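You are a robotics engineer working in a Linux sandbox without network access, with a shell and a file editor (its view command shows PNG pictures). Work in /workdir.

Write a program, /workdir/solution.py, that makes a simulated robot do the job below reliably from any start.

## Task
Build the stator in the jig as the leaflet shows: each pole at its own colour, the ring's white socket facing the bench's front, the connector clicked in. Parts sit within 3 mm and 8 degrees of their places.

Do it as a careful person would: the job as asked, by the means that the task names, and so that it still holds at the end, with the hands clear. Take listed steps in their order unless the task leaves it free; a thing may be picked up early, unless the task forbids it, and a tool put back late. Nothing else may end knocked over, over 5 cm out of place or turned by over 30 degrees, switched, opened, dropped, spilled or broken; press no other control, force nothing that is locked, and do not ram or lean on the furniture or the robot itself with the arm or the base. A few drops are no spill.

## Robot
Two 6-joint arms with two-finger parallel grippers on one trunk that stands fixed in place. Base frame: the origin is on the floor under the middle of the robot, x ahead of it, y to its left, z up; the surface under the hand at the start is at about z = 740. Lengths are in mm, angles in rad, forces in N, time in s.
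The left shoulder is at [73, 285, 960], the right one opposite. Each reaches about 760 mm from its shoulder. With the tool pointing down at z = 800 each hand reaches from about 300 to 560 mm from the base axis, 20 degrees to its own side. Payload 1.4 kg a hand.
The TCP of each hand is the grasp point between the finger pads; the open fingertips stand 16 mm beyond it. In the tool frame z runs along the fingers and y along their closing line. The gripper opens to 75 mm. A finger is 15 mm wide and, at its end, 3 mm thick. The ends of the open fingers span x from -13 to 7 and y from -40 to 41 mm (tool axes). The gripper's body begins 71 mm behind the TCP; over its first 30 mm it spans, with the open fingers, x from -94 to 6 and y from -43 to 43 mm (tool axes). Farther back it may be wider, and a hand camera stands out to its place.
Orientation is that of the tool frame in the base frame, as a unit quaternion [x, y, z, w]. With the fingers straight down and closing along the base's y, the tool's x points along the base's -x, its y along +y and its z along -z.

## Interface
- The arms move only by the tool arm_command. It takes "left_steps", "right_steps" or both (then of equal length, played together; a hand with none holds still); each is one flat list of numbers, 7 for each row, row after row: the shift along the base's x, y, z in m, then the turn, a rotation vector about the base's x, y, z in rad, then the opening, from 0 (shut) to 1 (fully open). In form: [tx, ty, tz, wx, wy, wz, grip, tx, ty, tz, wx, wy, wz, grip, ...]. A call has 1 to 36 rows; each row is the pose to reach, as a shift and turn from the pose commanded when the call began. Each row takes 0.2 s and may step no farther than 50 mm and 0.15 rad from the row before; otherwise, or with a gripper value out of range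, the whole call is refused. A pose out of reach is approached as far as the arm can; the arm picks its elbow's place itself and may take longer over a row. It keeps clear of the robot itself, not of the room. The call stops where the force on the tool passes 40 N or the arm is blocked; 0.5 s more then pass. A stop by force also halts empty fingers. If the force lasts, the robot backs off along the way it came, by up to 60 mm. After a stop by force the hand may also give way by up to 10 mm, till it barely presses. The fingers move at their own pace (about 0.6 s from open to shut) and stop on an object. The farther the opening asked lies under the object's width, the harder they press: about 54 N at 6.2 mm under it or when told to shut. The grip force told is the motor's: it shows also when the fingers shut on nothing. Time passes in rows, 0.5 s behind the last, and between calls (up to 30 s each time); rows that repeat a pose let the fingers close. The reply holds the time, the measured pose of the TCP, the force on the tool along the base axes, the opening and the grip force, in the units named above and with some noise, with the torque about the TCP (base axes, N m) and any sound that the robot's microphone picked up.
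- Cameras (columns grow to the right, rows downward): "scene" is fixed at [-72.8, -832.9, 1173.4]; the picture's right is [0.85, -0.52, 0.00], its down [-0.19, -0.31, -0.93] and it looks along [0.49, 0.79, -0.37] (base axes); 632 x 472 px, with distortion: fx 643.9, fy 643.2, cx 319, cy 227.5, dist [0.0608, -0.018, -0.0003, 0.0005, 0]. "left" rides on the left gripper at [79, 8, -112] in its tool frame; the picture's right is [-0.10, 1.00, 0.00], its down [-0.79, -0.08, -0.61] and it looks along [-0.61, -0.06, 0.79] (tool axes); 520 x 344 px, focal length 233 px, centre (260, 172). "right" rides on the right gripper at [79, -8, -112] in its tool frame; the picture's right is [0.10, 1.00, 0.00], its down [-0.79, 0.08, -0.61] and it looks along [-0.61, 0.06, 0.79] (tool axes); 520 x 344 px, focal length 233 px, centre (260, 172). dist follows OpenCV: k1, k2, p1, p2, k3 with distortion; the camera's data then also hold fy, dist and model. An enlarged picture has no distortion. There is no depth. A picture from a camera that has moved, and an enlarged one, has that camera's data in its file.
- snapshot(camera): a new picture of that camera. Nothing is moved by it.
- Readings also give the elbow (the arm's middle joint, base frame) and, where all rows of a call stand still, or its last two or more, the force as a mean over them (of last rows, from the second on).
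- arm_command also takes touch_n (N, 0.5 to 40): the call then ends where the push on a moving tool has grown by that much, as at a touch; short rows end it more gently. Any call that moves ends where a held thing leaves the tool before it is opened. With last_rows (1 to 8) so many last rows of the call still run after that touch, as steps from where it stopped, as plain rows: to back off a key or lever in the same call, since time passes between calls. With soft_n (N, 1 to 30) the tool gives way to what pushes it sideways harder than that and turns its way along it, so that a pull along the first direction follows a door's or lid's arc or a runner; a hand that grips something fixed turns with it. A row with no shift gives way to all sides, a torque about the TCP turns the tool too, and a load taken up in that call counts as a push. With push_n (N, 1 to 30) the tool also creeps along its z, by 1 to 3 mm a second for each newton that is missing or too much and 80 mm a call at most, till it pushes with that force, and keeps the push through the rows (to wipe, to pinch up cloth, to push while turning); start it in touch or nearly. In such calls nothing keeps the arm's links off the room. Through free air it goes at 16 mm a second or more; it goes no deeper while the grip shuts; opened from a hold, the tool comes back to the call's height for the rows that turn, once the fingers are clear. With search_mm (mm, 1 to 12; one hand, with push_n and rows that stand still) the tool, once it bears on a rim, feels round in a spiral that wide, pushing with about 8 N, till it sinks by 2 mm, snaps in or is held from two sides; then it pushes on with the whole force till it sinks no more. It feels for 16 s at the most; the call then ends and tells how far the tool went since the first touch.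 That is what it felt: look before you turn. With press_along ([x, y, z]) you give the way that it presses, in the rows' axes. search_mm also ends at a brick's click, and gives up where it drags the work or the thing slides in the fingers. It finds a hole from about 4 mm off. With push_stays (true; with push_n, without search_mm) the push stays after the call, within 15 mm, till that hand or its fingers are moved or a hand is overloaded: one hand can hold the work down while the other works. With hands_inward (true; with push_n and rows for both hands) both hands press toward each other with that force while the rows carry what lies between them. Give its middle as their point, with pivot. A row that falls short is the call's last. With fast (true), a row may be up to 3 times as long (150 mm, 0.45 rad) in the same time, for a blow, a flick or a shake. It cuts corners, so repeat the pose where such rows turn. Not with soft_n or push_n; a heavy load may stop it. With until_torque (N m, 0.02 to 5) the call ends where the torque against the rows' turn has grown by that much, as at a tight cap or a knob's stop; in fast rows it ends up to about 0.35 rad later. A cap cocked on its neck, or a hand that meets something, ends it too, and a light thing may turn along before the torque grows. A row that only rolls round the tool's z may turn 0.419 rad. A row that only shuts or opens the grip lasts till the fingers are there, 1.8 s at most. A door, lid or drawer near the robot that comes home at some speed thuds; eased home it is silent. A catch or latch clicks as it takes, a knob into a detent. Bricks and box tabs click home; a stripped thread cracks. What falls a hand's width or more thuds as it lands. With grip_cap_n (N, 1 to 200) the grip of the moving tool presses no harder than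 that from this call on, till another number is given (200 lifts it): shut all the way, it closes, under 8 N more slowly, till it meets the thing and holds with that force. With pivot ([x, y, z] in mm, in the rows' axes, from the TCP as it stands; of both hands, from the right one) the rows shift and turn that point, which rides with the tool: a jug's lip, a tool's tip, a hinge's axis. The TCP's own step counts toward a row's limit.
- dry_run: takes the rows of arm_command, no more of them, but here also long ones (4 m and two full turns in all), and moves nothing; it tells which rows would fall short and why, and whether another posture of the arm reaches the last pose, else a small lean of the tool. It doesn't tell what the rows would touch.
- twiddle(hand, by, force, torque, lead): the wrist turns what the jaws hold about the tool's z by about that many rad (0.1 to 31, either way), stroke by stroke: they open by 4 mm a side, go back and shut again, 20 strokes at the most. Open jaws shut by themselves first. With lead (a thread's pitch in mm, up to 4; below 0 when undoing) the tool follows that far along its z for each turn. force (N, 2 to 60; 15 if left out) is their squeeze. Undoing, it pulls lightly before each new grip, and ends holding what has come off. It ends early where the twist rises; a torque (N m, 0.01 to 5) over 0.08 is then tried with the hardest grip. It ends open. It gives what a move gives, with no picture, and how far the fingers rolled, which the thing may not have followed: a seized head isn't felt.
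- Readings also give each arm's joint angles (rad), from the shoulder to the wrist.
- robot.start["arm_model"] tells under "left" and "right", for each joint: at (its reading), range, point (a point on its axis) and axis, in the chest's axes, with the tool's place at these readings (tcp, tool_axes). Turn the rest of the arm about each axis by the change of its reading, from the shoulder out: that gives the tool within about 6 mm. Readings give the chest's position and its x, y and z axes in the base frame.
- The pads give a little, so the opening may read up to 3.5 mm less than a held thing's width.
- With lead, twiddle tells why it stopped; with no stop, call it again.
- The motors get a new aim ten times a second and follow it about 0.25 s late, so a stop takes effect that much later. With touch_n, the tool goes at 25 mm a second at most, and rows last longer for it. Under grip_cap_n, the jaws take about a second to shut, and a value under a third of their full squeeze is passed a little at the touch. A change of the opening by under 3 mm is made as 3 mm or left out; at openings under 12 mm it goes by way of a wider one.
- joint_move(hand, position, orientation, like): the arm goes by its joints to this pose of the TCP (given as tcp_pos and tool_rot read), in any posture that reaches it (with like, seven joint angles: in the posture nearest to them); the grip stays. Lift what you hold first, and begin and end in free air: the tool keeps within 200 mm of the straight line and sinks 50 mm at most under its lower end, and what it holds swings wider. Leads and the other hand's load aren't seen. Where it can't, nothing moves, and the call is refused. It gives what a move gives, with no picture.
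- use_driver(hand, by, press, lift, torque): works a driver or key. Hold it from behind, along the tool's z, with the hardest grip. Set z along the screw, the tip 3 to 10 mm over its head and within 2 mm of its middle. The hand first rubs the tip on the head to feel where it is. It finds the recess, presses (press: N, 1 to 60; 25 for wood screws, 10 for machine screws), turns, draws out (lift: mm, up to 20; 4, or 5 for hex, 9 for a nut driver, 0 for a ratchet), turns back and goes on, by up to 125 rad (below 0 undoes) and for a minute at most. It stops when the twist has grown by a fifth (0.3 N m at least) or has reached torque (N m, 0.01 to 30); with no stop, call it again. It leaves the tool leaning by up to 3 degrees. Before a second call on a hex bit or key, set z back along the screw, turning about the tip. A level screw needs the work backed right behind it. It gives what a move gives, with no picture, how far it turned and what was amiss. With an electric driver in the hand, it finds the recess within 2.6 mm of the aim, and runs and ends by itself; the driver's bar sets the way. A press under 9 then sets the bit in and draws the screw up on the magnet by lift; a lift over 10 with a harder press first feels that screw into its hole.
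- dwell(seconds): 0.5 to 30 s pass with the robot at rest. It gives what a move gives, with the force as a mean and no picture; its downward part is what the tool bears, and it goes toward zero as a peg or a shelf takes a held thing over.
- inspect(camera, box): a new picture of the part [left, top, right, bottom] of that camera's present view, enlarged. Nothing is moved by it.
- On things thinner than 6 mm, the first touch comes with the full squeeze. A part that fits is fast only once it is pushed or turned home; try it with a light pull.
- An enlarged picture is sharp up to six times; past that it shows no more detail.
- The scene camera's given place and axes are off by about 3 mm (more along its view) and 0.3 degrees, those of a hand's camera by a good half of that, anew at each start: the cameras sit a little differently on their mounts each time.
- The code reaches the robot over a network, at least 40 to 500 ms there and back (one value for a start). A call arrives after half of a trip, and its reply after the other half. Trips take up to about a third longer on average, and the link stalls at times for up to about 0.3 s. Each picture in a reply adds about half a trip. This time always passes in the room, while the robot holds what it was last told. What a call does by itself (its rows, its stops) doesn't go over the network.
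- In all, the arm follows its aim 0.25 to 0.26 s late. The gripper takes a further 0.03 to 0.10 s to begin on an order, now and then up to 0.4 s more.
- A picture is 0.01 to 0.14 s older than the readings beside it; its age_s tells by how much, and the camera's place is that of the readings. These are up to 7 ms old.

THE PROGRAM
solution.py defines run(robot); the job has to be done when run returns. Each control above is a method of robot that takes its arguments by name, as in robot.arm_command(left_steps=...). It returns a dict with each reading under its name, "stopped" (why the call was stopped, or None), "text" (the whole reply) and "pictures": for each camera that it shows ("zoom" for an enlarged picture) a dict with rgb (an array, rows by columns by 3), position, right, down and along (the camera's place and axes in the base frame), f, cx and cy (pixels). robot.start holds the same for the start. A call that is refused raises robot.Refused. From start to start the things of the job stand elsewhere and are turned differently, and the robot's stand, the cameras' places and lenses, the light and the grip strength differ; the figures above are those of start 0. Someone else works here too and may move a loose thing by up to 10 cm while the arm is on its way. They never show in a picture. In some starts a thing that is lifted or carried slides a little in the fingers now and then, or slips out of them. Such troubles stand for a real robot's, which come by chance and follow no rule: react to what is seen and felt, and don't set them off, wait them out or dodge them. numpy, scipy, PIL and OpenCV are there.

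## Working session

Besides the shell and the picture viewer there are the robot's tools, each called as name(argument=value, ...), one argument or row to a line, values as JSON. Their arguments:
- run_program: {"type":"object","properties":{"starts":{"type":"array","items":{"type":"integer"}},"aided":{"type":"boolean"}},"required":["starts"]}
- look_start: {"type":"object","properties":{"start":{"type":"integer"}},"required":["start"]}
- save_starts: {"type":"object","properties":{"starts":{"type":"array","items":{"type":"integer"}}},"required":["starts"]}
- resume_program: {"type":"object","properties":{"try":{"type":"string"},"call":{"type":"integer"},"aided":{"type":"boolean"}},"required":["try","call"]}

Start 0 reads:
t: 0.0
left_tcp_pos: [271.8, 19.9, 960.9]
left_tool_rot: [0.005, 1.0, -0.002, 0.004]
left_ft_force: [-1.0, 0.3, -0.3]
left_moment: [0.01, 0.01, 0.0]
left_finger_gap: 75.0
left_finger_force: 0.1
left_joint angles: [0.833, 0.41, 0.0, 1.401, 1.319, 1.574, 0.822]
left_elbow: [144.0, 206.9, 1202.1]
right_tcp_pos: [287.9, -271.7, 981.5]
right_tool_rot: [-0.002, 1.0, 0.0, 0.001]
right_ft_force: [-0.1, -0.4, -0.6]
right_moment: [-0.02, 0.0, 0.02]
right_finger_gap: 75.0
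right_finger_force: 0.0
right_joint angles: [0.105, 0.003, 0.0, 1.817, 1.321, 1.571, 0.101]
right_elbow: [80.9, -298.0, 1224.0]
chest position: [-0.1, 0.0, 960.0]
chest axes: [[1.0, 0.0, 0.0], [0.0, 1.0, 0.0], [0.0, 0.0, 1.0]]
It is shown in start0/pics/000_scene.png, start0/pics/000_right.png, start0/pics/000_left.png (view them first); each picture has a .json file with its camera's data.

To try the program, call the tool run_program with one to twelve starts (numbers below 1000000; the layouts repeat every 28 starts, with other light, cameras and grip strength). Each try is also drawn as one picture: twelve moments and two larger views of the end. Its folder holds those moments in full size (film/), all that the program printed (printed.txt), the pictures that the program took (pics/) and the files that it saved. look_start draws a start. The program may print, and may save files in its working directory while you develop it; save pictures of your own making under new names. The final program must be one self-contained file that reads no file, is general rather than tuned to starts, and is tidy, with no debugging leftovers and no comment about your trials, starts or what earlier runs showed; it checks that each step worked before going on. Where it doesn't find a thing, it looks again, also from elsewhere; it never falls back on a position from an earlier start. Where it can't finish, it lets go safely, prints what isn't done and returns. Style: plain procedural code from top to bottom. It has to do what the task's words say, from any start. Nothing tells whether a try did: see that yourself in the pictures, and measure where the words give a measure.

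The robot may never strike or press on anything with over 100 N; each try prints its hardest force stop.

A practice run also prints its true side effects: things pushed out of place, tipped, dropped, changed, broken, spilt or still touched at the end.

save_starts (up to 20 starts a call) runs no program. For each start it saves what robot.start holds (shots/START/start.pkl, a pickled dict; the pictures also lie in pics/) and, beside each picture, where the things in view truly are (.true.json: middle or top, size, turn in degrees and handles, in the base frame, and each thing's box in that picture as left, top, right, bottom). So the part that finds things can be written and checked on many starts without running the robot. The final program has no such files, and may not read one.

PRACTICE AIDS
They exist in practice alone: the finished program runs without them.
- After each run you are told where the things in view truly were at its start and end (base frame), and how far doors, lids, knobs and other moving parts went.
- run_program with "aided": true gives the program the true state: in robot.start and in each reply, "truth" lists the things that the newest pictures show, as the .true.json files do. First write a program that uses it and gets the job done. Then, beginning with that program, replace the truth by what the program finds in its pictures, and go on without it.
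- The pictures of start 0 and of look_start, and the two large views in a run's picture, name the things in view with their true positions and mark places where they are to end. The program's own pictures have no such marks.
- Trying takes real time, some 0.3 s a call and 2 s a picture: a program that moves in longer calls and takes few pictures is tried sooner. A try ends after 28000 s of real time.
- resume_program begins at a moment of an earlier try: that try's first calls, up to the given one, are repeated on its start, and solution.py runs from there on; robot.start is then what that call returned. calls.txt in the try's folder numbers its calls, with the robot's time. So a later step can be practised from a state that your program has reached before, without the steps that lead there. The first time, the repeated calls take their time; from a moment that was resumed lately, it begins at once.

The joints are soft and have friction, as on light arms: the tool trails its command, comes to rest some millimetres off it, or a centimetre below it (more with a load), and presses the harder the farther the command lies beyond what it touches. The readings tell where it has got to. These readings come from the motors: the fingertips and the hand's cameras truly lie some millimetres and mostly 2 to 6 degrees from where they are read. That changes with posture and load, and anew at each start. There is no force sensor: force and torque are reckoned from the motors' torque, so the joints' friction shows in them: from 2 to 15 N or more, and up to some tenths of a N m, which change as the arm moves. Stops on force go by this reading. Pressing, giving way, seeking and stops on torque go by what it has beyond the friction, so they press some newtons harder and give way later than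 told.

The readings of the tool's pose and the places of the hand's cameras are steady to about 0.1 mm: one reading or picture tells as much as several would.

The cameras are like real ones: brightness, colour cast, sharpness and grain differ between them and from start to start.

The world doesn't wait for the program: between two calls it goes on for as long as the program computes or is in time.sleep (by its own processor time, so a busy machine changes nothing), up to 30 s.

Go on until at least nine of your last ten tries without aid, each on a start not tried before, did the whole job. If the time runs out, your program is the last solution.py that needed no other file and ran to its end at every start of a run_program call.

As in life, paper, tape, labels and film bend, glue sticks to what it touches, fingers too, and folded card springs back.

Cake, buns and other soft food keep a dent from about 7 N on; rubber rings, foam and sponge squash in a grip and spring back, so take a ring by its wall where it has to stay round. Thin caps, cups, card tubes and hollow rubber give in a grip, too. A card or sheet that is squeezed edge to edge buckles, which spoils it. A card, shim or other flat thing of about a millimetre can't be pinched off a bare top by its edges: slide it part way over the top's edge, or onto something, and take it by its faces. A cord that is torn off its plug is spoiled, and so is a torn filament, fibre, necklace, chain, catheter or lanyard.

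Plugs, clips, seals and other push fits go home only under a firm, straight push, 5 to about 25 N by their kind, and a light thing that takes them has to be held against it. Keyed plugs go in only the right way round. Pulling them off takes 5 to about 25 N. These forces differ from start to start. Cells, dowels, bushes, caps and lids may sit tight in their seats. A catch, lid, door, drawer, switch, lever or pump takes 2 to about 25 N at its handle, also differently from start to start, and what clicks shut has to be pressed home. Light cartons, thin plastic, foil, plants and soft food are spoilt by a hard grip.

```bash
cd /workdir; ls -laR . | head -50; cat start0/pics/*.json; nproc; free -g; python3 -V
```

```text
.:
total 16
drwxr-xr-x  4 agent agent 4096 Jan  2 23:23 .
drwxr-xr-x 22 root  root  4096 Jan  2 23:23 ..
drwxr-xr-x  2 agent agent 4096 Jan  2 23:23 pics
drwxr-xr-x  3 agent agent 4096 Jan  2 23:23 start0

./pics:
total 8
drwxr-xr-x 2 agent agent 4096 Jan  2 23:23 .
drwxr-xr-x 4 agent agent 4096 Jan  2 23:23 ..

./start0:
total 12
drwxr-xr-x 3 agent agent 4096 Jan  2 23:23 .
drwxr-xr-x 4 agent agent 4096 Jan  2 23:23 ..
drwxr-xr-x 2 agent agent 4096 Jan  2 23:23 pics

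./start0/pics:
total 948
drwxr-xr-x 2 agent agent   4096 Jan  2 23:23 .
drwxr-xr-x 3 agent agent   4096 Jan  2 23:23 ..
-rw-r--r-- 1 agent agent    194 Jan  1  1970 000_left.json
-rw-r--r-- 1 agent agent 278132 Jan  1  1970 000_left.png
-rw-r--r-- 1 agent agent    194 Jan  1  1970 000_right.json
-rw-r--r-- 1 agent agent 257967 Jan  1  1970 000_right.png
-rw-r--r-- 1 agent agent    274 Jan  1  1970 000_scene.json
-rw-r--r-- 1 agent agent 411734 Jan  1  1970 000_scene.png
{"position": [191.3, 29.1, 1070.9], "right": [0.1068, 0.9943, -0.001], "down": [0.7805, -0.0832, 0.6196], "along": [0.616, -0.067, -0.7849], "f": 233.1, "cx": 260.0, "cy": 172.0, "age_s": 0.024}{"position": [207.6, -278.2, 1093.1], "right": [-0.103, 0.9947, 0.0014], "down": [0.7856, 0.0805, 0.6134], "along": [0.61, 0.0642, -0.7898], "f": 233.1, "cx": 260.0, "cy": 172.0, "age_s": 0.041}{"position": [-72.8, -832.9, 1173.4], "right": [0.8518, -0.5239, 0.0], "down": [-0.1925, -0.3129, -0.9301], "along": [0.4872, 0.7922, -0.3674], "f": 643.9, "cx": 319.0, "cy": 227.5, "fy": 643.2, "dist": [0.0608, -0.018, -0.0003, 0.0005, 0], "model": "radial", "age_s": 0.07}2
               total        used        free      shared  buff/cache   available
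Mem:               3           0           3           0           0           3
Swap:              0           0           0
Python 3.13.15
```

View /workdir/start0/pics/000_scene.png

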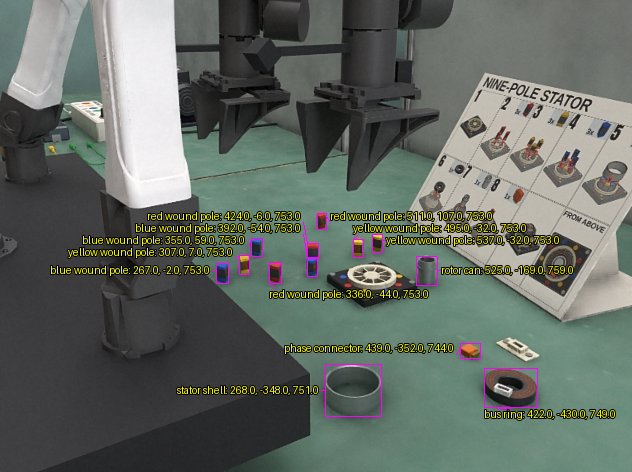

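View /workdir/start0/pics/000_right.png

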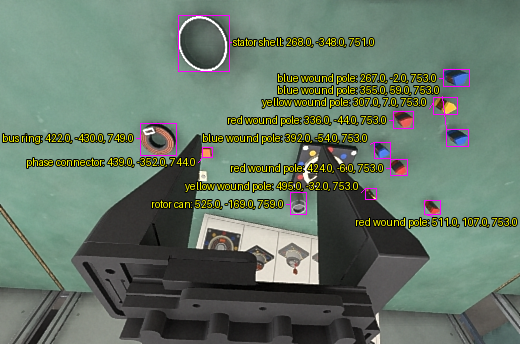

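View /workdir/start0/pics/000_left.png

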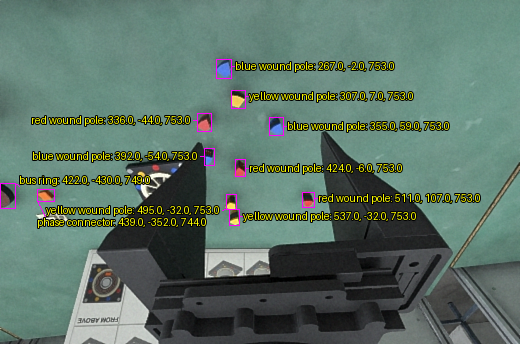

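save_starts(
  starts=[0,1,2,3,4,5,6,7,8,9,10,11,12,13],
)

```text
shots/0: start.pkl, pics/000_scene.true.json, pics/000_right.true.json, pics/000_left.true.json
shots/1: start.pkl, pics/000_scene.true.json, pics/000_right.true.json, pics/000_left.true.json
shots/2: start.pkl, pics/000_scene.true.json, pics/000_right.true.json, pics/000_left.true.json
shots/3: start.pkl, pics/000_scene.true.json, pics/000_right.true.json, pics/000_left.true.json
shots/4: start.pkl, pics/000_scene.true.json, pics/000_right.true.json, pics/000_left.true.json
shots/5: start.pkl, pics/000_scene.true.json, pics/000_right.true.json, pics/000_left.true.json
shots/6: start.pkl, pics/000_scene.true.json, pics/000_right.true.json, pics/000_left.true.json
shots/7: start.pkl, pics/000_scene.true.json, pics/000_right.true.json, pics/000_left.true.json
shots/8: start.pkl, pics/000_scene.true.json, pics/000_right.true.json, pics/000_left.true.json
shots/9: start.pkl, pics/000_scene.true.json, pics/000_right.true.json, pics/000_left.true.json
shots/10: start.pkl, pics/000_scene.true.json, pics/000_right.true.json, pics/000_left.true.json
shots/11: start.pkl, pics/000_scene.true.json, pics/000_right.true.json, pics/000_left.true.json
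shots/12: start.pkl, pics/000_scene.true.json, pics/000_right.true.json, pics/000_left.true.json
shots/13: start.pkl, pics/000_scene.true.json, pics/000_right.true.json, pics/000_left.true.json
```

```bash
cd /workdir; cat > solution.py <<'E'
import numpy as np
def run(robot):
    s=robot.start
    for k,v in s.items():
        if k!='pictures': print(k, v)
    for box in ([450,65,632,320],[455,85,545,175],[510,95,600,185],[560,110,632,215],[420,145,500,230],[470,165,560,250],[520,200,620,310],[315,245,435,320],[450,325,550,420],[210,230,330,295],[315,355,395,425]):
        r=robot.inspect(camera='scene',box=box)
        print(r['text'], r['pictures']['zoom']['rgb'].shape)
E
```

```text
(no output)
```

run_program(
  starts=[0],
  aided=true,
)

```text
start 0: the program ran to its end; ended at 1 s after 11 calls; force stops 0; side effects: none; picture: runs/002_start0/film.png
truly, at the start (base frame, mm): red wound pole middle [336.0, -44.0, 753.0], turned -153.0 degrees; yellow wound pole middle [537.0, -32.0, 753.0], turned -158.0 degrees; blue wound pole middle [392.0, -54.0, 753.0], turned 45.0 degrees; red wound pole middle [424.0, -6.0, 753.0], turned -121.0 degrees; yellow wound pole middle [495.0, -32.0, 753.0], turned -24.0 degrees; blue wound pole middle [267.0, -2.0, 753.0], turned -157.0 degrees; red wound pole middle [511.0, 107.0, 753.0], turned 165.0 degrees; yellow wound pole middle [307.0, 7.0, 753.0], turned 156.0 degrees; blue wound pole middle [355.0, 59.0, 753.0], turned -150.0 degrees; stator shell middle [268.0, -348.0, 751.0], turned 92.0 degrees; bus ring middle [422.0, -430.0, 749.0], turned -69.0 degrees; rotor can middle [525.0, -169.0, 759.0], turned 154.0 degrees; phase connector middle [439.0, -352.0, 744.0], turned -173.0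 degrees
truly, at the end (base frame, mm): red wound pole middle [336.0, -44.0, 753.0], turned -153.0 degrees; yellow wound pole middle [537.0, -32.0, 753.0], turned -158.0 degrees; blue wound pole middle [392.0, -54.0, 753.0], turned 45.0 degrees; red wound pole middle [424.0, -6.0, 753.0], turned -121.0 degrees; yellow wound pole middle [495.0, -32.0, 753.0], turned -24.0 degrees; blue wound pole middle [267.0, -2.0, 753.0], turned -157.0 degrees; red wound pole middle [511.0, 107.0, 753.0], turned 165.0 degrees; yellow wound pole middle [307.0, 7.0, 753.0], turned 156.0 degrees; blue wound pole middle [355.0, 59.0, 753.0], turned -150.0 degrees; stator shell middle [268.0, -348.0, 751.0], turned 92.0 degrees; bus ring middle [422.0, -430.0, 749.0], turned -69.0 degrees; rotor can middle [525.0, -169.0, 759.0], turned 154.0 degrees; phase connector middle [439.0, -352.0, 744.0], turned -173.0 degrees
5.0, 55.0, 18.0], 'yaw': -69.0, 'tilt': 0, 'foot_top_z': [740.0, 758.0]}, {'name': 'rotor can', 'centre': [525.0, -169.0, 759.0], 'size': [31.0, 31.0, 38.0], 'yaw': 154.0, 'tilt': 0, 'foot_top_z': [740.0, 778.0]}, {'name': 'phase connector', 'centre': [439.0, -352.0, 744.0], 'size': [17.0, 9.0, 20.0], 'yaw': -173.0, 'tilt': 90, 'foot_top_z': [740.0, 749.0]}]
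arm_model {'left': {'at': [0.83305, 0.41085, 0.0, 1.4022, 1.31999, 1.57499, 0.8217], 'range': [[-2.58309, 3.01942], [-1.53589, 2.05949], [0.0, 0.0], [0.03491, 3.05433], [-1.53589, 1.53589], [0.03491, 3.10669], [-2.05949, 2.05949]], 'point': [[60.0, 300.0, -40.9], [73.4, 285.2, 0.0], [73.4, 285.2, 0.0], [144.4, 207.1, 242.0], [314.0, 20.5, 241.5], [341.0, -9.2, 167.9], [314.8, 19.9, 132.2]], 'axis': [[0.0, 0.0, -1.0], [0.74, 0.6726, 0.0], [0.0, 0.0, 0.0], [0.74, 0.6726, 0.0], [0.74, 0.6726, 0.0], [0.6726, -0.74, 0.0086], [-0.0089, 0.0036, 1.0]], 'slides': [False, False, False, False, False, False, False], 'tcp': [271.9, 19.9, 0.8], 'tool_axes': [[-0.9999, 0.0113, -0.0089], [0.0113, 0.9999, -0.0035], [0.0089, -0.0036, -1.0]]}, 'right': {'at': [0.10489, 0.00349, 0.0, 1.81619, 1.32104, 1.57149, 0.1014], 'range': [[-2.58309, 3.01942], [-1.53589, 2.05949], [0.0, 0.0], [0.03491, 3.05433], [-1.53589, 1.53589], [0.03491, 3.10669], [-2.05949, 2.05949]], 'point': [[60.0, -300.0, -40.9], [79.9, -297.9, 0.0], [79.9, -297.9, 0.0], [80.8, -297.8, 264.0], [331.6, -271.4, 261.8], [371.0, -267.3, 187.8], [331.8, -271.4, 152.5]], 'axis': [[0.0, 0.0, 1.0], [-0.1047, 0.9945, 0.0], [0.0, 0.0, 0.0], [-0.1047, 0.9945, 0.0], [-0.1047, 0.9945, 0.0], [-0.9945, -0.1047, -0.0009], [0.001, -0.0006, -1.0]], 'slides': [False, False, False, False, False, False, False], 'tcp': [287.9, -271.7, 21.5], 'tool_axes': [[-1.0, -0.0035, -0.001], [-0.0035, 1.0, -0.0006], [0.001, -0.0006, -1.0]]}}
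1.86 times; it has an f, cx and cy of its own (472, 632, 3)
5.27 times; it has an f, cx and cy of its own (472, 632, 3)
5.27 times; it has an f, cx and cy of its own (472, 632, 3)
4.54 times; it has an f, cx and cy of its own (472, 632, 3)
5.57 times; it has an f, cx and cy of its own (472, 632, 3)
5.57 times; it has an f, cx and cy of its own (472, 632, 3)
4.32 times; it has an f, cx and cy of its own (472, 632, 3)
5.28 times; it has an f, cx and cy of its own (472, 632, 3)
5.00 times; it has an f, cx and cy of its own (472, 632, 3)
5.27 times; it has an f, cx and cy of its own (472, 632, 3)
6.80 times; it has an f, cx and cy of its own (472, 632, 3)
```

```bash
cd /workdir; ls -R runs | head -80; cat runs/002_start0/printed.txt | cut -c1-3000; cat runs/002_start0/calls.txt; cat shots/0/pics/000_scene.true.json
```

```text
runs:
002_start0

runs/002_start0:
calls.txt
film
film.png
pics
printed.txt
solution.py

runs/002_start0/film:
00_0s.png
01_0s.png
02_0s.png
03_0s.png
04_0s.png
05_0s.png
06_1s.png
07_1s.png
08_1s.png
09_1s.png
10_1s.png
11_1s.png

runs/002_start0/pics:
000_left.json
000_left.png
000_right.json
000_right.png
000_scene.json
000_scene.png
001_zoom.json
001_zoom.png
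002_zoom.json
002_zoom.png
003_zoom.json
003_zoom.png
004_zoom.json
004_zoom.png
005_zoom.json
005_zoom.png
006_zoom.json
006_zoom.png
007_zoom.json
007_zoom.png
008_zoom.json
008_zoom.png
009_zoom.json
009_zoom.png
010_zoom.json
010_zoom.png
011_zoom.json
011_zoom.png
stopped None
text t: 0.0
left_tcp_pos: [271.8, 19.9, 960.9]
left_tool_rot: [0.005, 1.0, -0.002, 0.004]
left_ft_force: [-1.0, 0.3, -0.3]
left_moment: [0.01, 0.01, 0.0]
left_finger_gap: 75.0
left_finger_force: 0.1
left_joint angles: [0.833, 0.41, 0.0, 1.401, 1.319, 1.574, 0.822]
left_elbow: [144.0, 206.9, 1202.1]
right_tcp_pos: [287.9, -271.7, 981.5]
right_tool_rot: [-0.002, 1.0, 0.0, 0.001]
right_ft_force: [-0.1, -0.4, -0.6]
right_moment: [-0.02, 0.0, 0.02]
right_finger_gap: 75.0
right_finger_force: 0.0
right_joint angles: [0.105, 0.003, 0.0, 1.817, 1.321, 1.571, 0.101]
right_elbow: [80.9, -298.0, 1224.0]
chest position: [-0.1, 0.0, 960.0]
chest axes: [[1.0, 0.0, 0.0], [0.0, 1.0, 0.0], [0.0, 0.0, 1.0]]
t 0.0
left_tcp_pos [271.8, 19.9, 960.9]
left_tool_rot [0.005, 1.0, -0.002, 0.004]
left_ft_force [-1.0, 0.3, -0.3]
left_moment [0.01, 0.01, 0.0]
left_finger_gap 75.0
left_finger_force 0.1
left_joint angles [0.833, 0.41, 0.0, 1.401, 1.319, 1.574, 0.822]
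left_elbow [144.0, 206.9, 1202.1]
right_tcp_pos [287.9, -271.7, 981.5]
right_tool_rot [-0.002, 1.0, 0.0, 0.001]
right_ft_force [-0.1, -0.4, -0.6]
right_moment [-0.02, 0.0, 0.02]
right_finger_gap 75.0
right_finger_force 0.0
right_joint angles [0.105, 0.003, 0.0, 1.817, 1.321, 1.571, 0.101]
right_elbow [80.9, -298.0, 1224.0]
chest position [-0.1, 0.0, 960.0]
chest axes [[1.0, 0.0, 0.0], [0.0, 1.0, 0.0], [0.0, 0.0, 1.0]]
truth [{'name': 'red wound pole', 'centre': [336.0, -44.0, 753.0], 'size': [14.0, 18.0, 26.0], 'yaw': -153.0, 'tilt': 0, 'foot_top_z': [740.0, 766.0]}, {'name': 'yellow wound pole', 'centre': [537.0, -32.0, 753.0], 'size': [14.0, 18.0, 26.0], 'yaw': -158.0, 'tilt': 0, 'foot_top_z': [740.0, 766.0]}, {'name': 'blue wound pole', 'centre': [392.0, -54.0, 753.0], 'size': [14.0, 18.0, 26.0], 'yaw': 45.0, 'tilt': 0, 'foot_top_z': [740.0, 766.0]}, {'name': 'red wound pole', 'centre': [424.0, -6.0, 753.0], 'size': [14.0, 18.0, 26.0], 'yaw': -121.0, 'tilt': 0, 'foot_top_z': [740.0, 766.0]}, {'name': 'yellow wound pole', 'centre': [495.0, -32.0, 753.0], 'size': [14.0, 18.0, 26.0], 'yaw': -24.0, 'tilt': 0, 'foot_top_z': [740.0, 766.0]}, {'name': 'blue wound pole', 'centre': [267.0, -2.0, 753.0], 'size': [14.0, 18.0, 26.0], 'yaw': -157.0, 'tilt': 0, 'foot_top_z': [740.0, 766.0]}, {'name': 'red wound pole', 'centre': [511.0, 107.0, 753.0], 'size': [14.0, 18.0, 26.0], 'yaw': 165.0, 'tilt': 0, 'foot_top_z': [740.0, 766.0]}, {'name': 'yellow wound pole', 'centre': [307.0, 7.0, 753.0], 'size': [14.0, 18.0, 26.0], 'yaw': 156.0, 'tilt': 0, 'foot_top_z': [740.0, 766.0]}, {'name': 'blue wound pole', 'centre': [355.0, 59.0, 753.0], 'size': [14.0, 18.0, 26.0], 'yaw': -150.0, 'tilt': 0, 'foot_top_z': [740.0, 766.0]}, {'name': 'stator shell', 'centre': [268.0, -348.0, 751.0], 'size':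 [61.0, 61.0, 23.0], 'yaw': 92.0, 'tilt': 0, 'foot_top_z': [740.0, 763.0]}, {'name': 'bus ring', 'centre': [422.0, -430.0, 749.0], 'size': [55.0, 55.0, 18.0], 'yaw': -69.0, 'tilt': 0, 'foot_top_z': [740.0, 758.0]}, {'name': 'rotor can', 'centre': [525.0, -169.0, 759.0], 'size': [31.0, 31.0, 38.0], 'yaw': 154.0, 'tilt': 0, 'foot_top_z': [740.0, 778.0]}, {'name': 'phase connector', 'centre': [439.0, -352.0, 744.0], 'size': [17.0, 9.0, 20.0], 'yaw': -173.0, 'tilt': 90, 'foot_top_z': [740.0, 749.0]}]
arm_model {'left': {'at': [0.83305, 0.41085, 0.0, 1.4022, 1.31999, 1.57499, 0.8217], 'range': [[-2.58309, 3.01942], [-1.53589, 2.05949], [0.0, 0.0], [0.03491, 3.05433], [-1.53589, 1.53589], [0.03491, 3.10669], [-2.05949, 2.05949]], 'point': [[60.0, 300.0, -40.9], [73.4, 285.2, 0.0], [73.4, 285.2, 0.0], [144.4, 207.1, 242.0], [314.0, 20.5, 241.5], [341.0, -9.2, 167.9], [314.8, 19.9, 132.2]], 'axis': [[0.0, 0.0, -1.0], [0.74, 0.6726, 0.0], [0.0, 0.0, 0.0], [0.74, 0.6726, 0.0], [0.74, 0.6726, 0.0], [0.6726, -0.74, 0.0086], [-0.0089, 0.0036, 1.0]], 'slides': [False, False, False, False, False, False, False], 'tcp': [271.9, 19.9, 0.8], 'tool_axes': [[-0.9999, 0.0113, -0.0089], [0.0113, 0.9999, -0.0035], [0.0089, -0.0036, -1.0]]}, 'right': {'at': [0.10489, 0.00349, 0.0, 1.81619, 1.32104, 1.57149, 0.1014], 'range': [[-2.58309, 3.01942], [-1.53589, 2.05949], [0.0, 0.0], [0.03491, 3.05433], [-1.53589, 1.53589], [0.03491, 3.10669], [-2.05949, 2.05949]], 'point': [[60.0, -300.0, -40.9], [79.9, -297.9, 0.0], [79.9, -297.9, 0.0], [80.8, -297.8, 264.0], [331.6, -271.4, 261.8], [371.0, -267.3, 187.8], [331.8, -271.4, 152.5]], 'axis': [[0.0, 0.0, 1.0], [-0.1047, 0.9945, 0.0], [0.0, 0.0, 0.0], [-0.1047, 0.9945, 0.0], [-0.1047, 0.9945, 0.0], [-0.9945, -0.1047, -0.0009], [0.001, -0.0006, -1.0]], 'slides':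 [False, False, False, False, False, False, False], 'tcp': [287.9, -271.7, 21.5], 'tool_axes': [[-1.0, -0.0035, -0.001], [-0.0035, 1.0, -0.0006], [0.001, -0.0006, -1.0]]}}
1.86 times; it has an f, cx and cy of its own (472, 632, 3)
5.27 times; it has an f, cx and cy of its own (472, 632, 3)
5.27 times; it has an f, cx and cy of its own (472, 632, 3)
4.54 times; it has an f, cx and cy of its own (472, 632, 3)
5.57 times; it has an f, cx and cy of its own (472, 632, 3)
5.57 times; it has an f, cx and cy of its own (472, 632, 3)
4.32 times; it has an f, cx and cy of its own (472, 632, 3)
5.28 times; it has an f, cx and cy of its own (472, 632, 3)
5.00 times; it has an f, cx and cy of its own (472, 632, 3)
5.27 times; it has an f, cx and cy of its own (472, 632, 3)
6.80 times; it has an f, cx and cy of its own (472, 632, 3)
1 0.1 s inspect
2 0.1 s inspect
3 0.2 s inspect
4 0.3 s inspect
5 0.4 s inspect
6 0.4 s inspect
7 0.5 s inspect
8 0.6 s inspect
9 0.7 s inspect
10 0.8 s inspect
11 0.8 s inspect
{"time_s": 0.0, "things": [{"name": "red wound pole", "centre": [336.0, -44.0, 753.0], "size": [14.0, 18.0, 26.0], "yaw": -153.0, "tilt": 0, "foot_top_z": [740.0, 766.0], "box": [269, 262, 281, 283]}, {"name": "yellow wound pole", "centre": [537.0, -32.0, 753.0], "size": [14.0, 18.0, 26.0], "yaw": -158.0, "tilt": 0, "foot_top_z": [740.0, 766.0], "box": [372, 234, 382, 252]}, {"name": "blue wound pole", "centre": [392.0, -54.0, 753.0], "size": [14.0, 18.0, 26.0], "yaw": 45.0, "tilt": 0, "foot_top_z": [740.0, 766.0], "box": [307, 257, 317, 276]}, {"name": "red wound pole", "centre": [424.0, -6.0, 753.0], "size": [14.0, 18.0, 26.0], "yaw": -121.0, "tilt": 0, "foot_top_z": [740.0, 766.0], "box": [307, 243, 318, 258]}, {"name": "yellow wound pole", "centre": [495.0, -32.0, 753.0], "size":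 [14.0, 18.0, 26.0], "yaw": -24.0, "tilt": 0, "foot_top_z": [740.0, 766.0], "box": [353, 239, 363, 257]}, {"name": "blue wound pole", "centre": [267.0, -2.0, 753.0], "size": [14.0, 18.0, 26.0], "yaw": -157.0, "tilt": 0, "foot_top_z": [740.0, 766.0], "box": [216, 263, 228, 283]}, {"name": "red wound pole", "centre": [511.0, 107.0, 753.0], "size": [14.0, 18.0, 26.0], "yaw": 165.0, "tilt": 0, "foot_top_z": [740.0, 766.0], "box": [317, 213, 326, 229]}, {"name": "yellow wound pole", "centre": [307.0, 7.0, 753.0], "size": [14.0, 18.0, 26.0], "yaw": 156.0, "tilt": 0, "foot_top_z": [740.0, 766.0], "box": [239, 255, 249, 274]}, {"name": "blue wound pole", "centre": [355.0, 59.0, 753.0], "size": [14.0, 18.0, 26.0], "yaw": -150.0, "tilt": 0, "foot_top_z": [740.0, 766.0], "box": [251, 238, 262, 256]}, {"name": "stator shell", "centre": [268.0, -348.0, 751.0], "size": [61.0, 61.0, 23.0], "yaw": 92.0, "tilt": 0, "foot_top_z": [740.0, 763.0], "box": [325, 364, 381, 416]}, {"name": "bus ring", "centre": [422.0, -430.0, 749.0], "size": [55.0, 55.0, 18.0], "yaw": -69.0, "tilt": 0, "foot_top_z": [740.0, 758.0], "box": [484, 368, 537, 407]}, {"name": "rotor can", "centre": [525.0, -169.0, 759.0], "size": [31.0, 31.0, 38.0], "yaw": 154.0, "tilt": 0, "foot_top_z": [740.0, 778.0], "box": [416, 256, 437, 285]}, {"name": "phase connector", "centre": [439.0, -352.0, 744.0], "size": [17.0, 9.0, 20.0], "yaw": -173.0, "tilt": 90, "foot_top_z": [740.0, 749.0], "box": [460, 343, 480, 358]}]}
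```

View /workdir/runs/002_start0/pics/001_zoom.png

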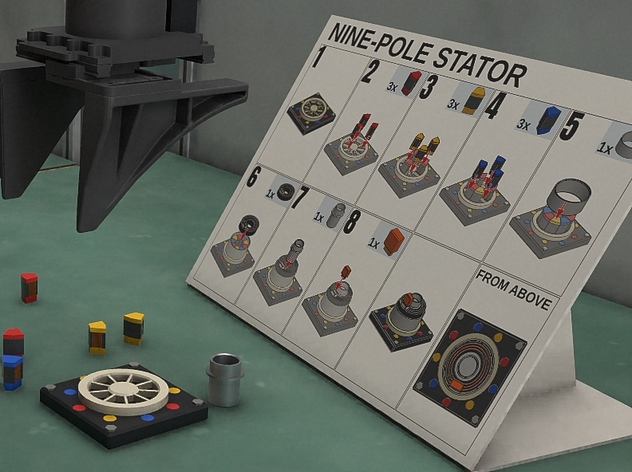

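```bash
cd /workdir; mkdir -p tools tmp; cat > tools/mont.py <<'E'
import sys
from PIL import Image, ImageDraw
def mont(files,out,cols=2,scale=1.0):
    ims=[Image.open(f).convert('RGB') for f in files]
    ims=[i.resize((int(i.width*scale),int(i.height*scale)),Image.LANCZOS) for i in ims]
    w=max(i.width for i in ims);h=max(i.height for i in ims)
    rows=(len(ims)+cols-1)//cols
    M=Image.new('RGB',(w*cols,h*rows))
    for k,i in enumerate(ims):
        M.paste(i,((k%cols)*w,(k//cols)*h))
        ImageDraw.Draw(M).text(((k%cols)*w+2,(k//cols)*h+2),'/'.join(files[k].split('/')[-3:]),fill=(255,255,0))
    M.save(out)
if __name__=='__main__':
    mont(sys.argv[4:],sys.argv[1],int(sys.argv[2]),float(sys.argv[3]))
E
P=runs/002_start0/pics; python3 tools/mont.py tmp/a.png 3 1 $P/00[2-7]_zoom.png;  python3 tools/mont.py tmp/b.png 2 1 $P/00[89]_zoom.png $P/01[01]_zoom.png
```

```text
(no output)
```

View /workdir/tmp/a.png

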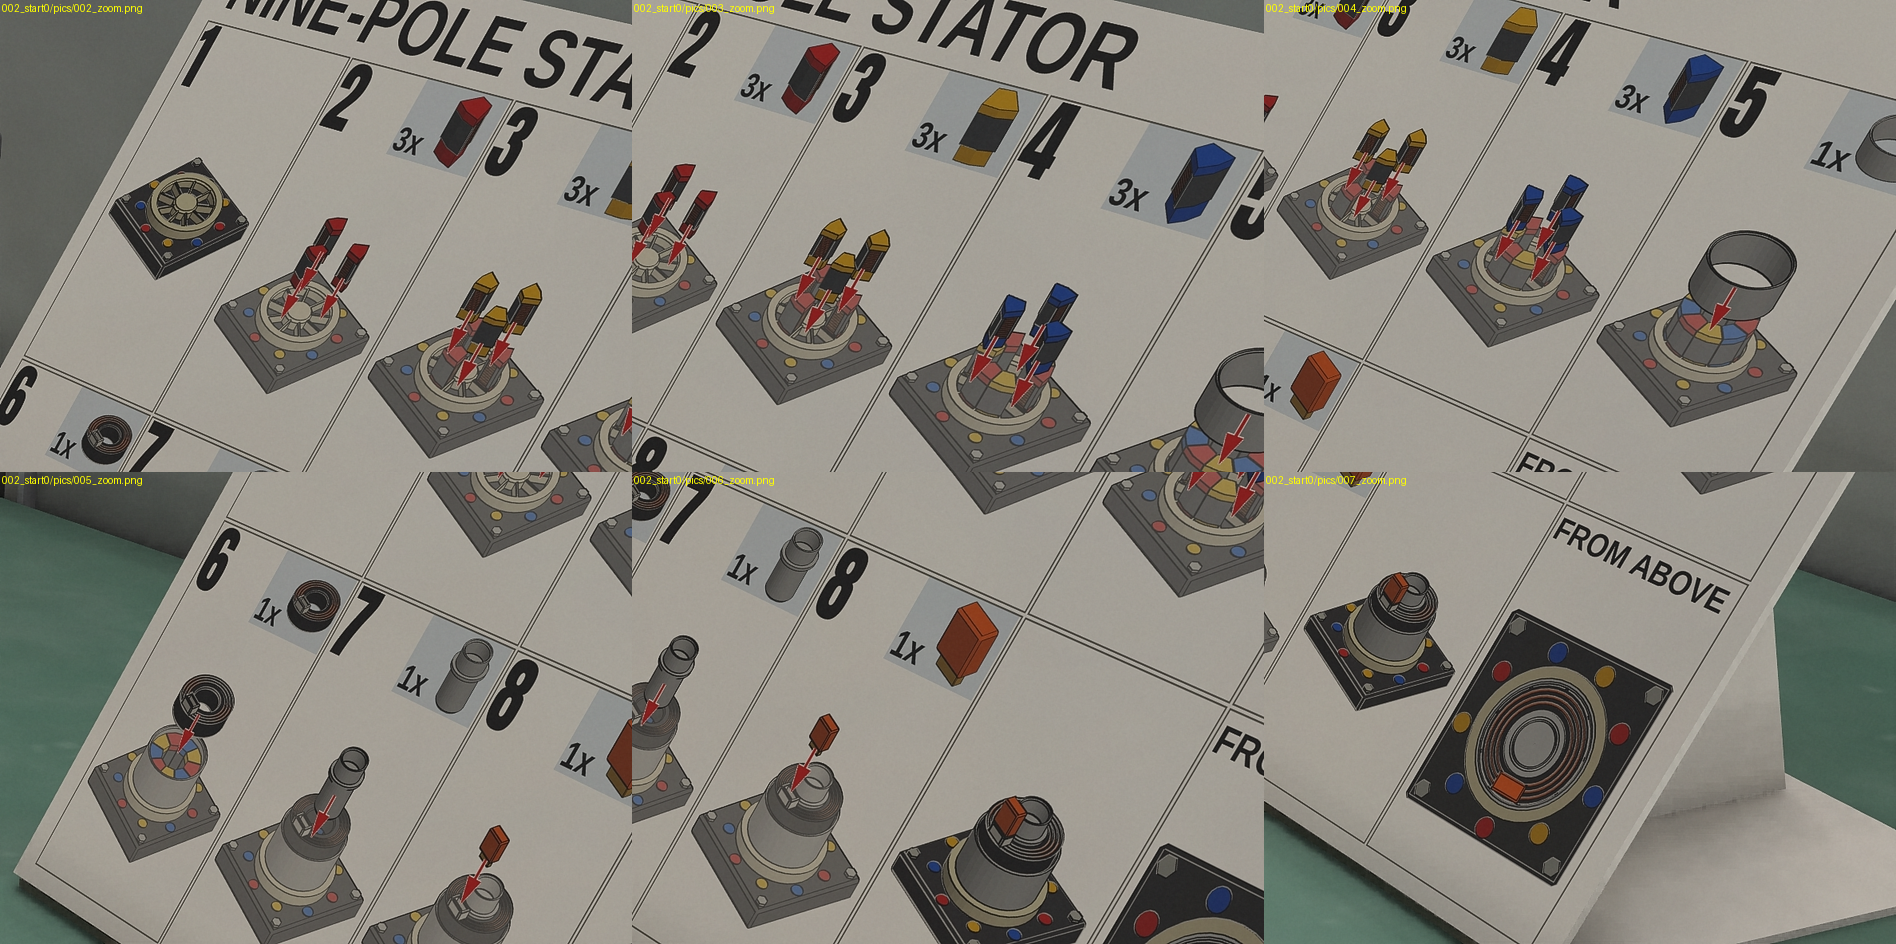

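View /workdir/tmp/b.png

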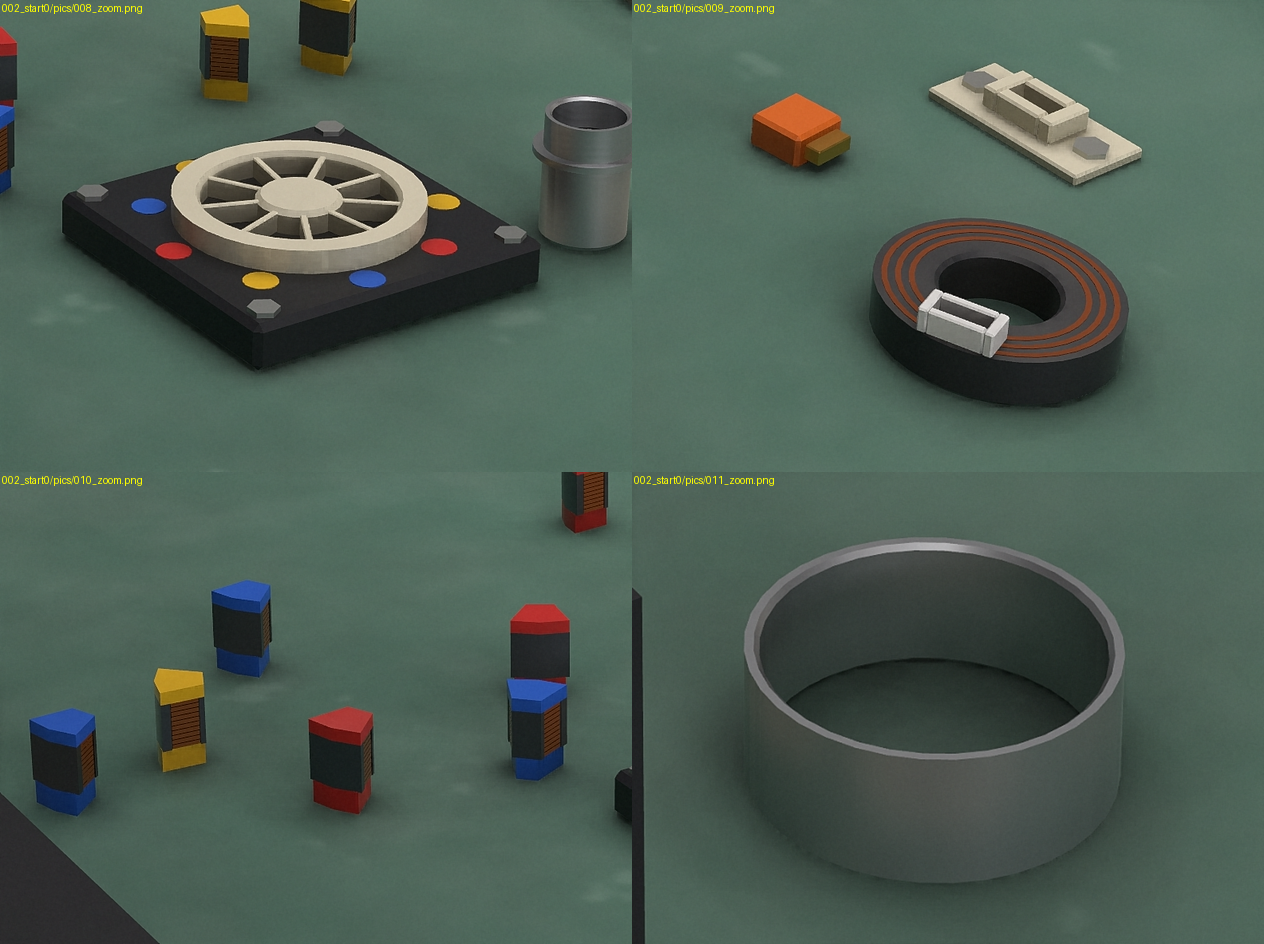

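View /workdir/runs/002_start0/film.png

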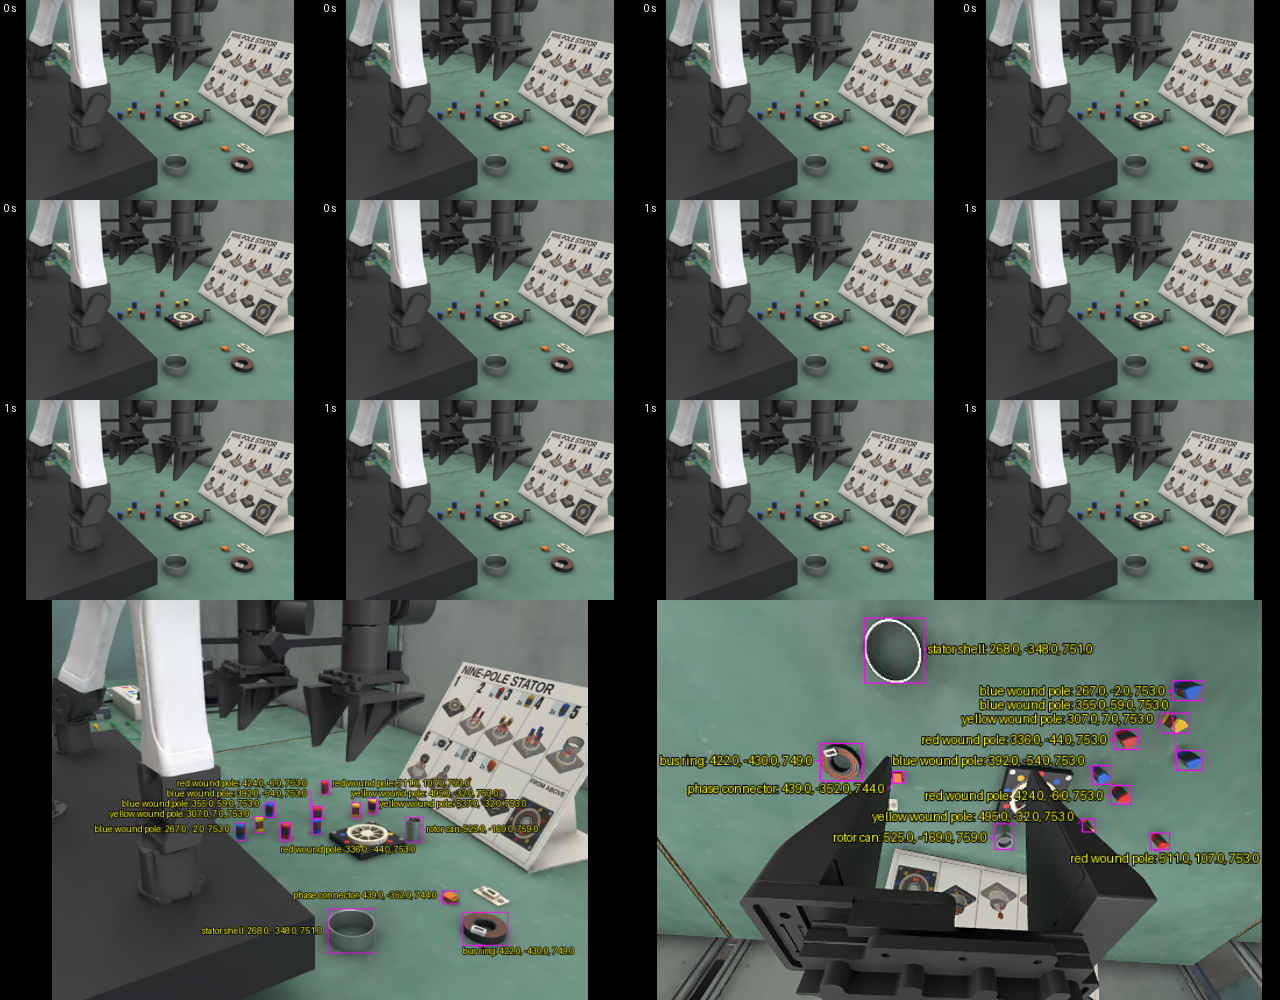

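```bash
cd /workdir; python3 tools/mont.py tmp/a.png 3 1 shots/{1,2,3,4,5,6}/pics/000_scene.png; python3 tools/mont.py tmp/b.png 3 1 shots/{7,8,9,10,11,12}/pics/000_scene.png; python3 - <<'E'
import json,glob,pickle
for s in range(14):
    T={}
    for c in ('scene','left','right'):
        for t in json.load(open(f'shots/{s}/pics/000_{c}.true.json'))['things']:
            T[(t['name'],tuple(t['centre']))]=t
    print(s,' '.join(f"{t['name'][:3]}({t['centre'][0]:.0f},{t['centre'][1]:.0f},{t['yaw']:.0f})" for t in T.values()), {t['foot_top_z'][0] for t in T.values()}, {tuple(t['size']) for t in T.values()} if s<3 else '')
    p=pickle.load(open(f'shots/{s}/start.pkl','rb'))
    c=p['pictures']['scene']
    print('   ',c['position'],c['along'],c['f'],p['pictures']['left']['f'],p['pictures']['right']['f'],p['left_tcp_pos'],p['right_tcp_pos'],p['chest position'])
E
```

```text
0 red(336,-44,-153) yel(537,-32,-158) blu(392,-54,45) red(424,-6,-121) yel(495,-32,-24) blu(267,-2,-157) red(511,107,165) yel(307,7,156) blu(355,59,-150) sta(268,-348,92) bus(422,-430,-69) rot(525,-169,154) pha(439,-352,-173) {740.0} {(61.0, 61.0, 23.0), (14.0, 18.0, 26.0), (31.0, 31.0, 38.0), (17.0, 9.0, 20.0), (55.0, 55.0, 18.0)}
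    [ -72.8 -832.9 1173.4] [ 0.4872  0.7922 -0.3674] 643.9 233.1 233.1 [271.8, 19.9, 960.9] [287.9, -271.7, 981.5] [-0.1, 0.0, 960.0]
1 red(357,-50,161) yel(543,-78,-169) blu(446,-4,-154) red(418,-55,145) yel(514,68,-38) blu(467,-44,-142) red(406,140,0) yel(410,65,-172) blu(347,75,-131) sta(543,-215,-130) bus(340,-355,70) rot(419,-236,18) pha(413,-325,75) {740.0} {(61.0, 61.0, 23.0), (14.0, 18.0, 26.0), (31.0, 31.0, 38.0), (17.0, 9.0, 20.0), (55.0, 55.0, 18.0)}
    [ -111.4 -1128.8  1206.8] [ 0.4787  0.8214 -0.3102] 643.9 233.1 233.1 [324.5, 84.2, 958.9] [325.2, -221.5, 958.6] [-0.1, -0.0, 960.0]
2 red(475,20,86) yel(393,113,-108) blu(499,99,165) red(549,96,137) yel(494,163,-173) blu(335,58,-159) red(556,196,87) yel(428,125,177) blu(485,252,-71) sta(402,-114,-49) bus(386,-218,-42) rot(379,-32,131) pha(610,-219,178) {740.0} {(61.0, 61.0, 23.0), (14.0, 18.0, 26.0), (31.0, 31.0, 38.0), (17.0, 9.0, 20.0), (55.0, 55.0, 18.0)}
    [  75.9  128.  1744.6] [ 0.348   0.0186 -0.9373] 628.1 233.1 233.1 [265.0, 458.3, 957.2] [292.3, -158.5, 1016.8] [-0.2, -0.2, 959.9]
3 red(312,-35,-168) yel(577,-49,26) blu(610,-12,-161) red(558,38,-178) yel(502,5,-27) blu(329,62,-99) red(622,172,136) yel(542,144,-144) blu(553,94,-70) sta(461,-172,152) bus(480,-329,-60) rot(368,-223,14) {740.0} 
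    [-250.3  458.2 1980.9] [ 0.5088 -0.3361 -0.7925] 643.9 233.1 233.1 [283.0, 432.9, 958.0] [293.5, -154.7, 979.5] [-0.1, -0.0, 959.9]
4 red(284,112,140) yel(442,96,-148) blu(517,138,175) red(481,99,109) yel(574,124,160) blu(426,147,-141) red(479,148,119) yel(345,131,-160) blu(385,160,-131) sta(327,-122,-51) bus(406,-275,-92) rot(545,26,-109) pha(495,-225,-90) {744.0, 740.0} 
    [ 118.2  281.2 1737.3] [ 0.259  -0.3518 -0.8995] 643.9 233.1 233.1 [259.7, 464.1, 956.4] [352.5, -173.4, 958.7] [-0.0, 0.0, 960.0]
5 red(354,-11,143) yel(345,38,57) blu(489,-3,-157) red(448,96,161) yel(544,-18,-171) blu(318,99,-132) red(429,14,39) yel(507,90,29) blu(387,65,-137) sta(524,-440,-8) bus(285,-317,-55) rot(362,-78,-172) pha(408,-292,15) nin(711,-175,-87) {740.0} 
    [-161.8  843.5 1738.2] [ 0.3831 -0.6584 -0.6479] 643.9 233.1 233.1 [299.1, 402.1, 958.9] [320.2, -228.7, 958.4] [0.0, -0.1, 959.7]
6 red(440,67,156) yel(444,124,127) blu(503,78,-19) red(503,143,-86) yel(606,86,-149) blu(584,193,177) red(587,269,163) yel(481,298,-147) blu(546,152,-157) sta(393,197,-162) bus(403,-163,-40) rot(414,-44,97) pha(498,-245,-151) {740.0} 
    [ 325.9  687.5 1408.1] [ 0.1095 -0.7464 -0.6565] 599.1 233.1 233.1 [290.8, 162.3, 1008.6] [319.1, -83.7, 958.9] [0.1, -0.1, 960.1]
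7 red(444,69,-177) yel(396,64,102) blu(632,139,171) red(583,85,163) yel(474,140,110) blu(444,181,127) red(567,185,41) yel(513,184,177) blu(565,281,-174) sta(528,-129,26) bus(427,-273,-74) rot(578,21,-178) pha(545,-225,-90) {744.0, 740.0} 
    [ 157.2  502.3 1641.1] [ 0.3495 -0.4993 -0.7928] 643.9 233.1 233.1 [265.6, 464.5, 996.1] [301.4, -136.6, 958.6] [-0.1, 0.1, 959.9]
8 red(358,104,143) yel(406,53,-180) blu(470,84,-164) red(439,147,-176) yel(502,151,-68) blu(296,147,169) red(546,232,-175) yel(400,106,-177) blu(516,193,-5) sta(306,0,131) bus(296,-266,-65) rot(414,-181,35) nin(704,-33,-107) {740.0} 
    [ 154.   223.5 1765.5] [ 0.2372 -0.1748 -0.9556] 601.3 233.1 233.1 [251.4, 473.5, 1009.8] [313.4, -105.0, 959.2] [-0.0, -0.0, 960.2]
9 red(363,-37,165) yel(418,40,-175) blu(549,44,175) red(481,4,-176) yel(555,-12,148) blu(418,-9,-146) red(551,196,-31) yel(376,52,3) blu(496,145,-144) sta(464,-234,-11) bus(367,-355,-145) rot(589,-63,-22) pha(545,-325,-90) {744.0, 740.0} 
    [ 470.   775.4 1392.9] [ 0.0274 -0.8351 -0.5494] 643.9 233.1 233.1 [285.6, 425.4, 958.4] [345.8, -188.5, 959.0] [0.2, -0.0, 960.0]
10 red(424,-137,175) yel(526,-71,-117) blu(545,-35,171) red(367,-66,159) yel(546,8,-156) blu(400,-14,168) red(647,-22,-150) yel(300,57,148) blu(418,105,-130) sta(330,-161,-86) bus(300,-253,28) rot(430,-455,8) pha(495,-362,-123) nin(751,-278,-102) {740.0} 
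    [ 176.6  501.9 1622.4] [ 0.1758 -0.5385 -0.8241] 457.7 233.1 233.1 [300.3, 393.3, 955.7] [326.8, -341.0, 958.5] [-0.2, 0.1, 959.9]
11 red(522,50,151) yel(363,1,170) blu(576,93,71) red(431,44,149) yel(501,136,177) blu(340,92,-81) red(498,225,133) yel(381,141,-139) blu(415,97,-144) sta(520,-107,130) bus(351,-321,-75) rot(362,-204,100) pha(487,-190,76) {740.0} 
    [ 282.7 -726.6 1376.3] [ 0.1489  0.7545 -0.6392] 564.6 233.1 233.1 [303.8, 132.6, 958.9] [313.6, -105.4, 958.9] [0.2, 0.0, 960.1]
12 red(399,80,34) yel(553,35,-177) blu(503,70,-161) red(502,150,-141) yel(585,119,-155) blu(414,36,-160) red(622,85,-101) yel(389,199,-149) blu(486,224,-132) sta(233,-200,4) bus(408,-227,-61) rot(541,-111,-80) pha(529,-299,-116) {740.0} 
    [ 262.5 -681.6 1472. ] [ 0.0905  0.7079 -0.7005] 485.2 233.1 233.1 [273.4, 445.9, 953.5] [297.4, -149.6, 1001.4] [0.1, 0.0, 959.9]
13 red(403,4,176) yel(624,27,-63) blu(520,60,-158) red(595,101,-167) yel(490,154,-162) blu(528,123,-49) red(484,253,-176) yel(351,130,122) blu(497,211,-179) sta(490,-158,-19) bus(421,-253,-26) rot(314,-75,58) pha(532,-308,-97) {740.0} 
    [ 143.7  501.8 1638.1] [ 0.3464 -0.4986 -0.7946] 643.9 233.1 233.1 [269.7, 451.6, 956.9] [349.9, -178.0, 958.0] [0.1, -0.1, 959.9]
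```

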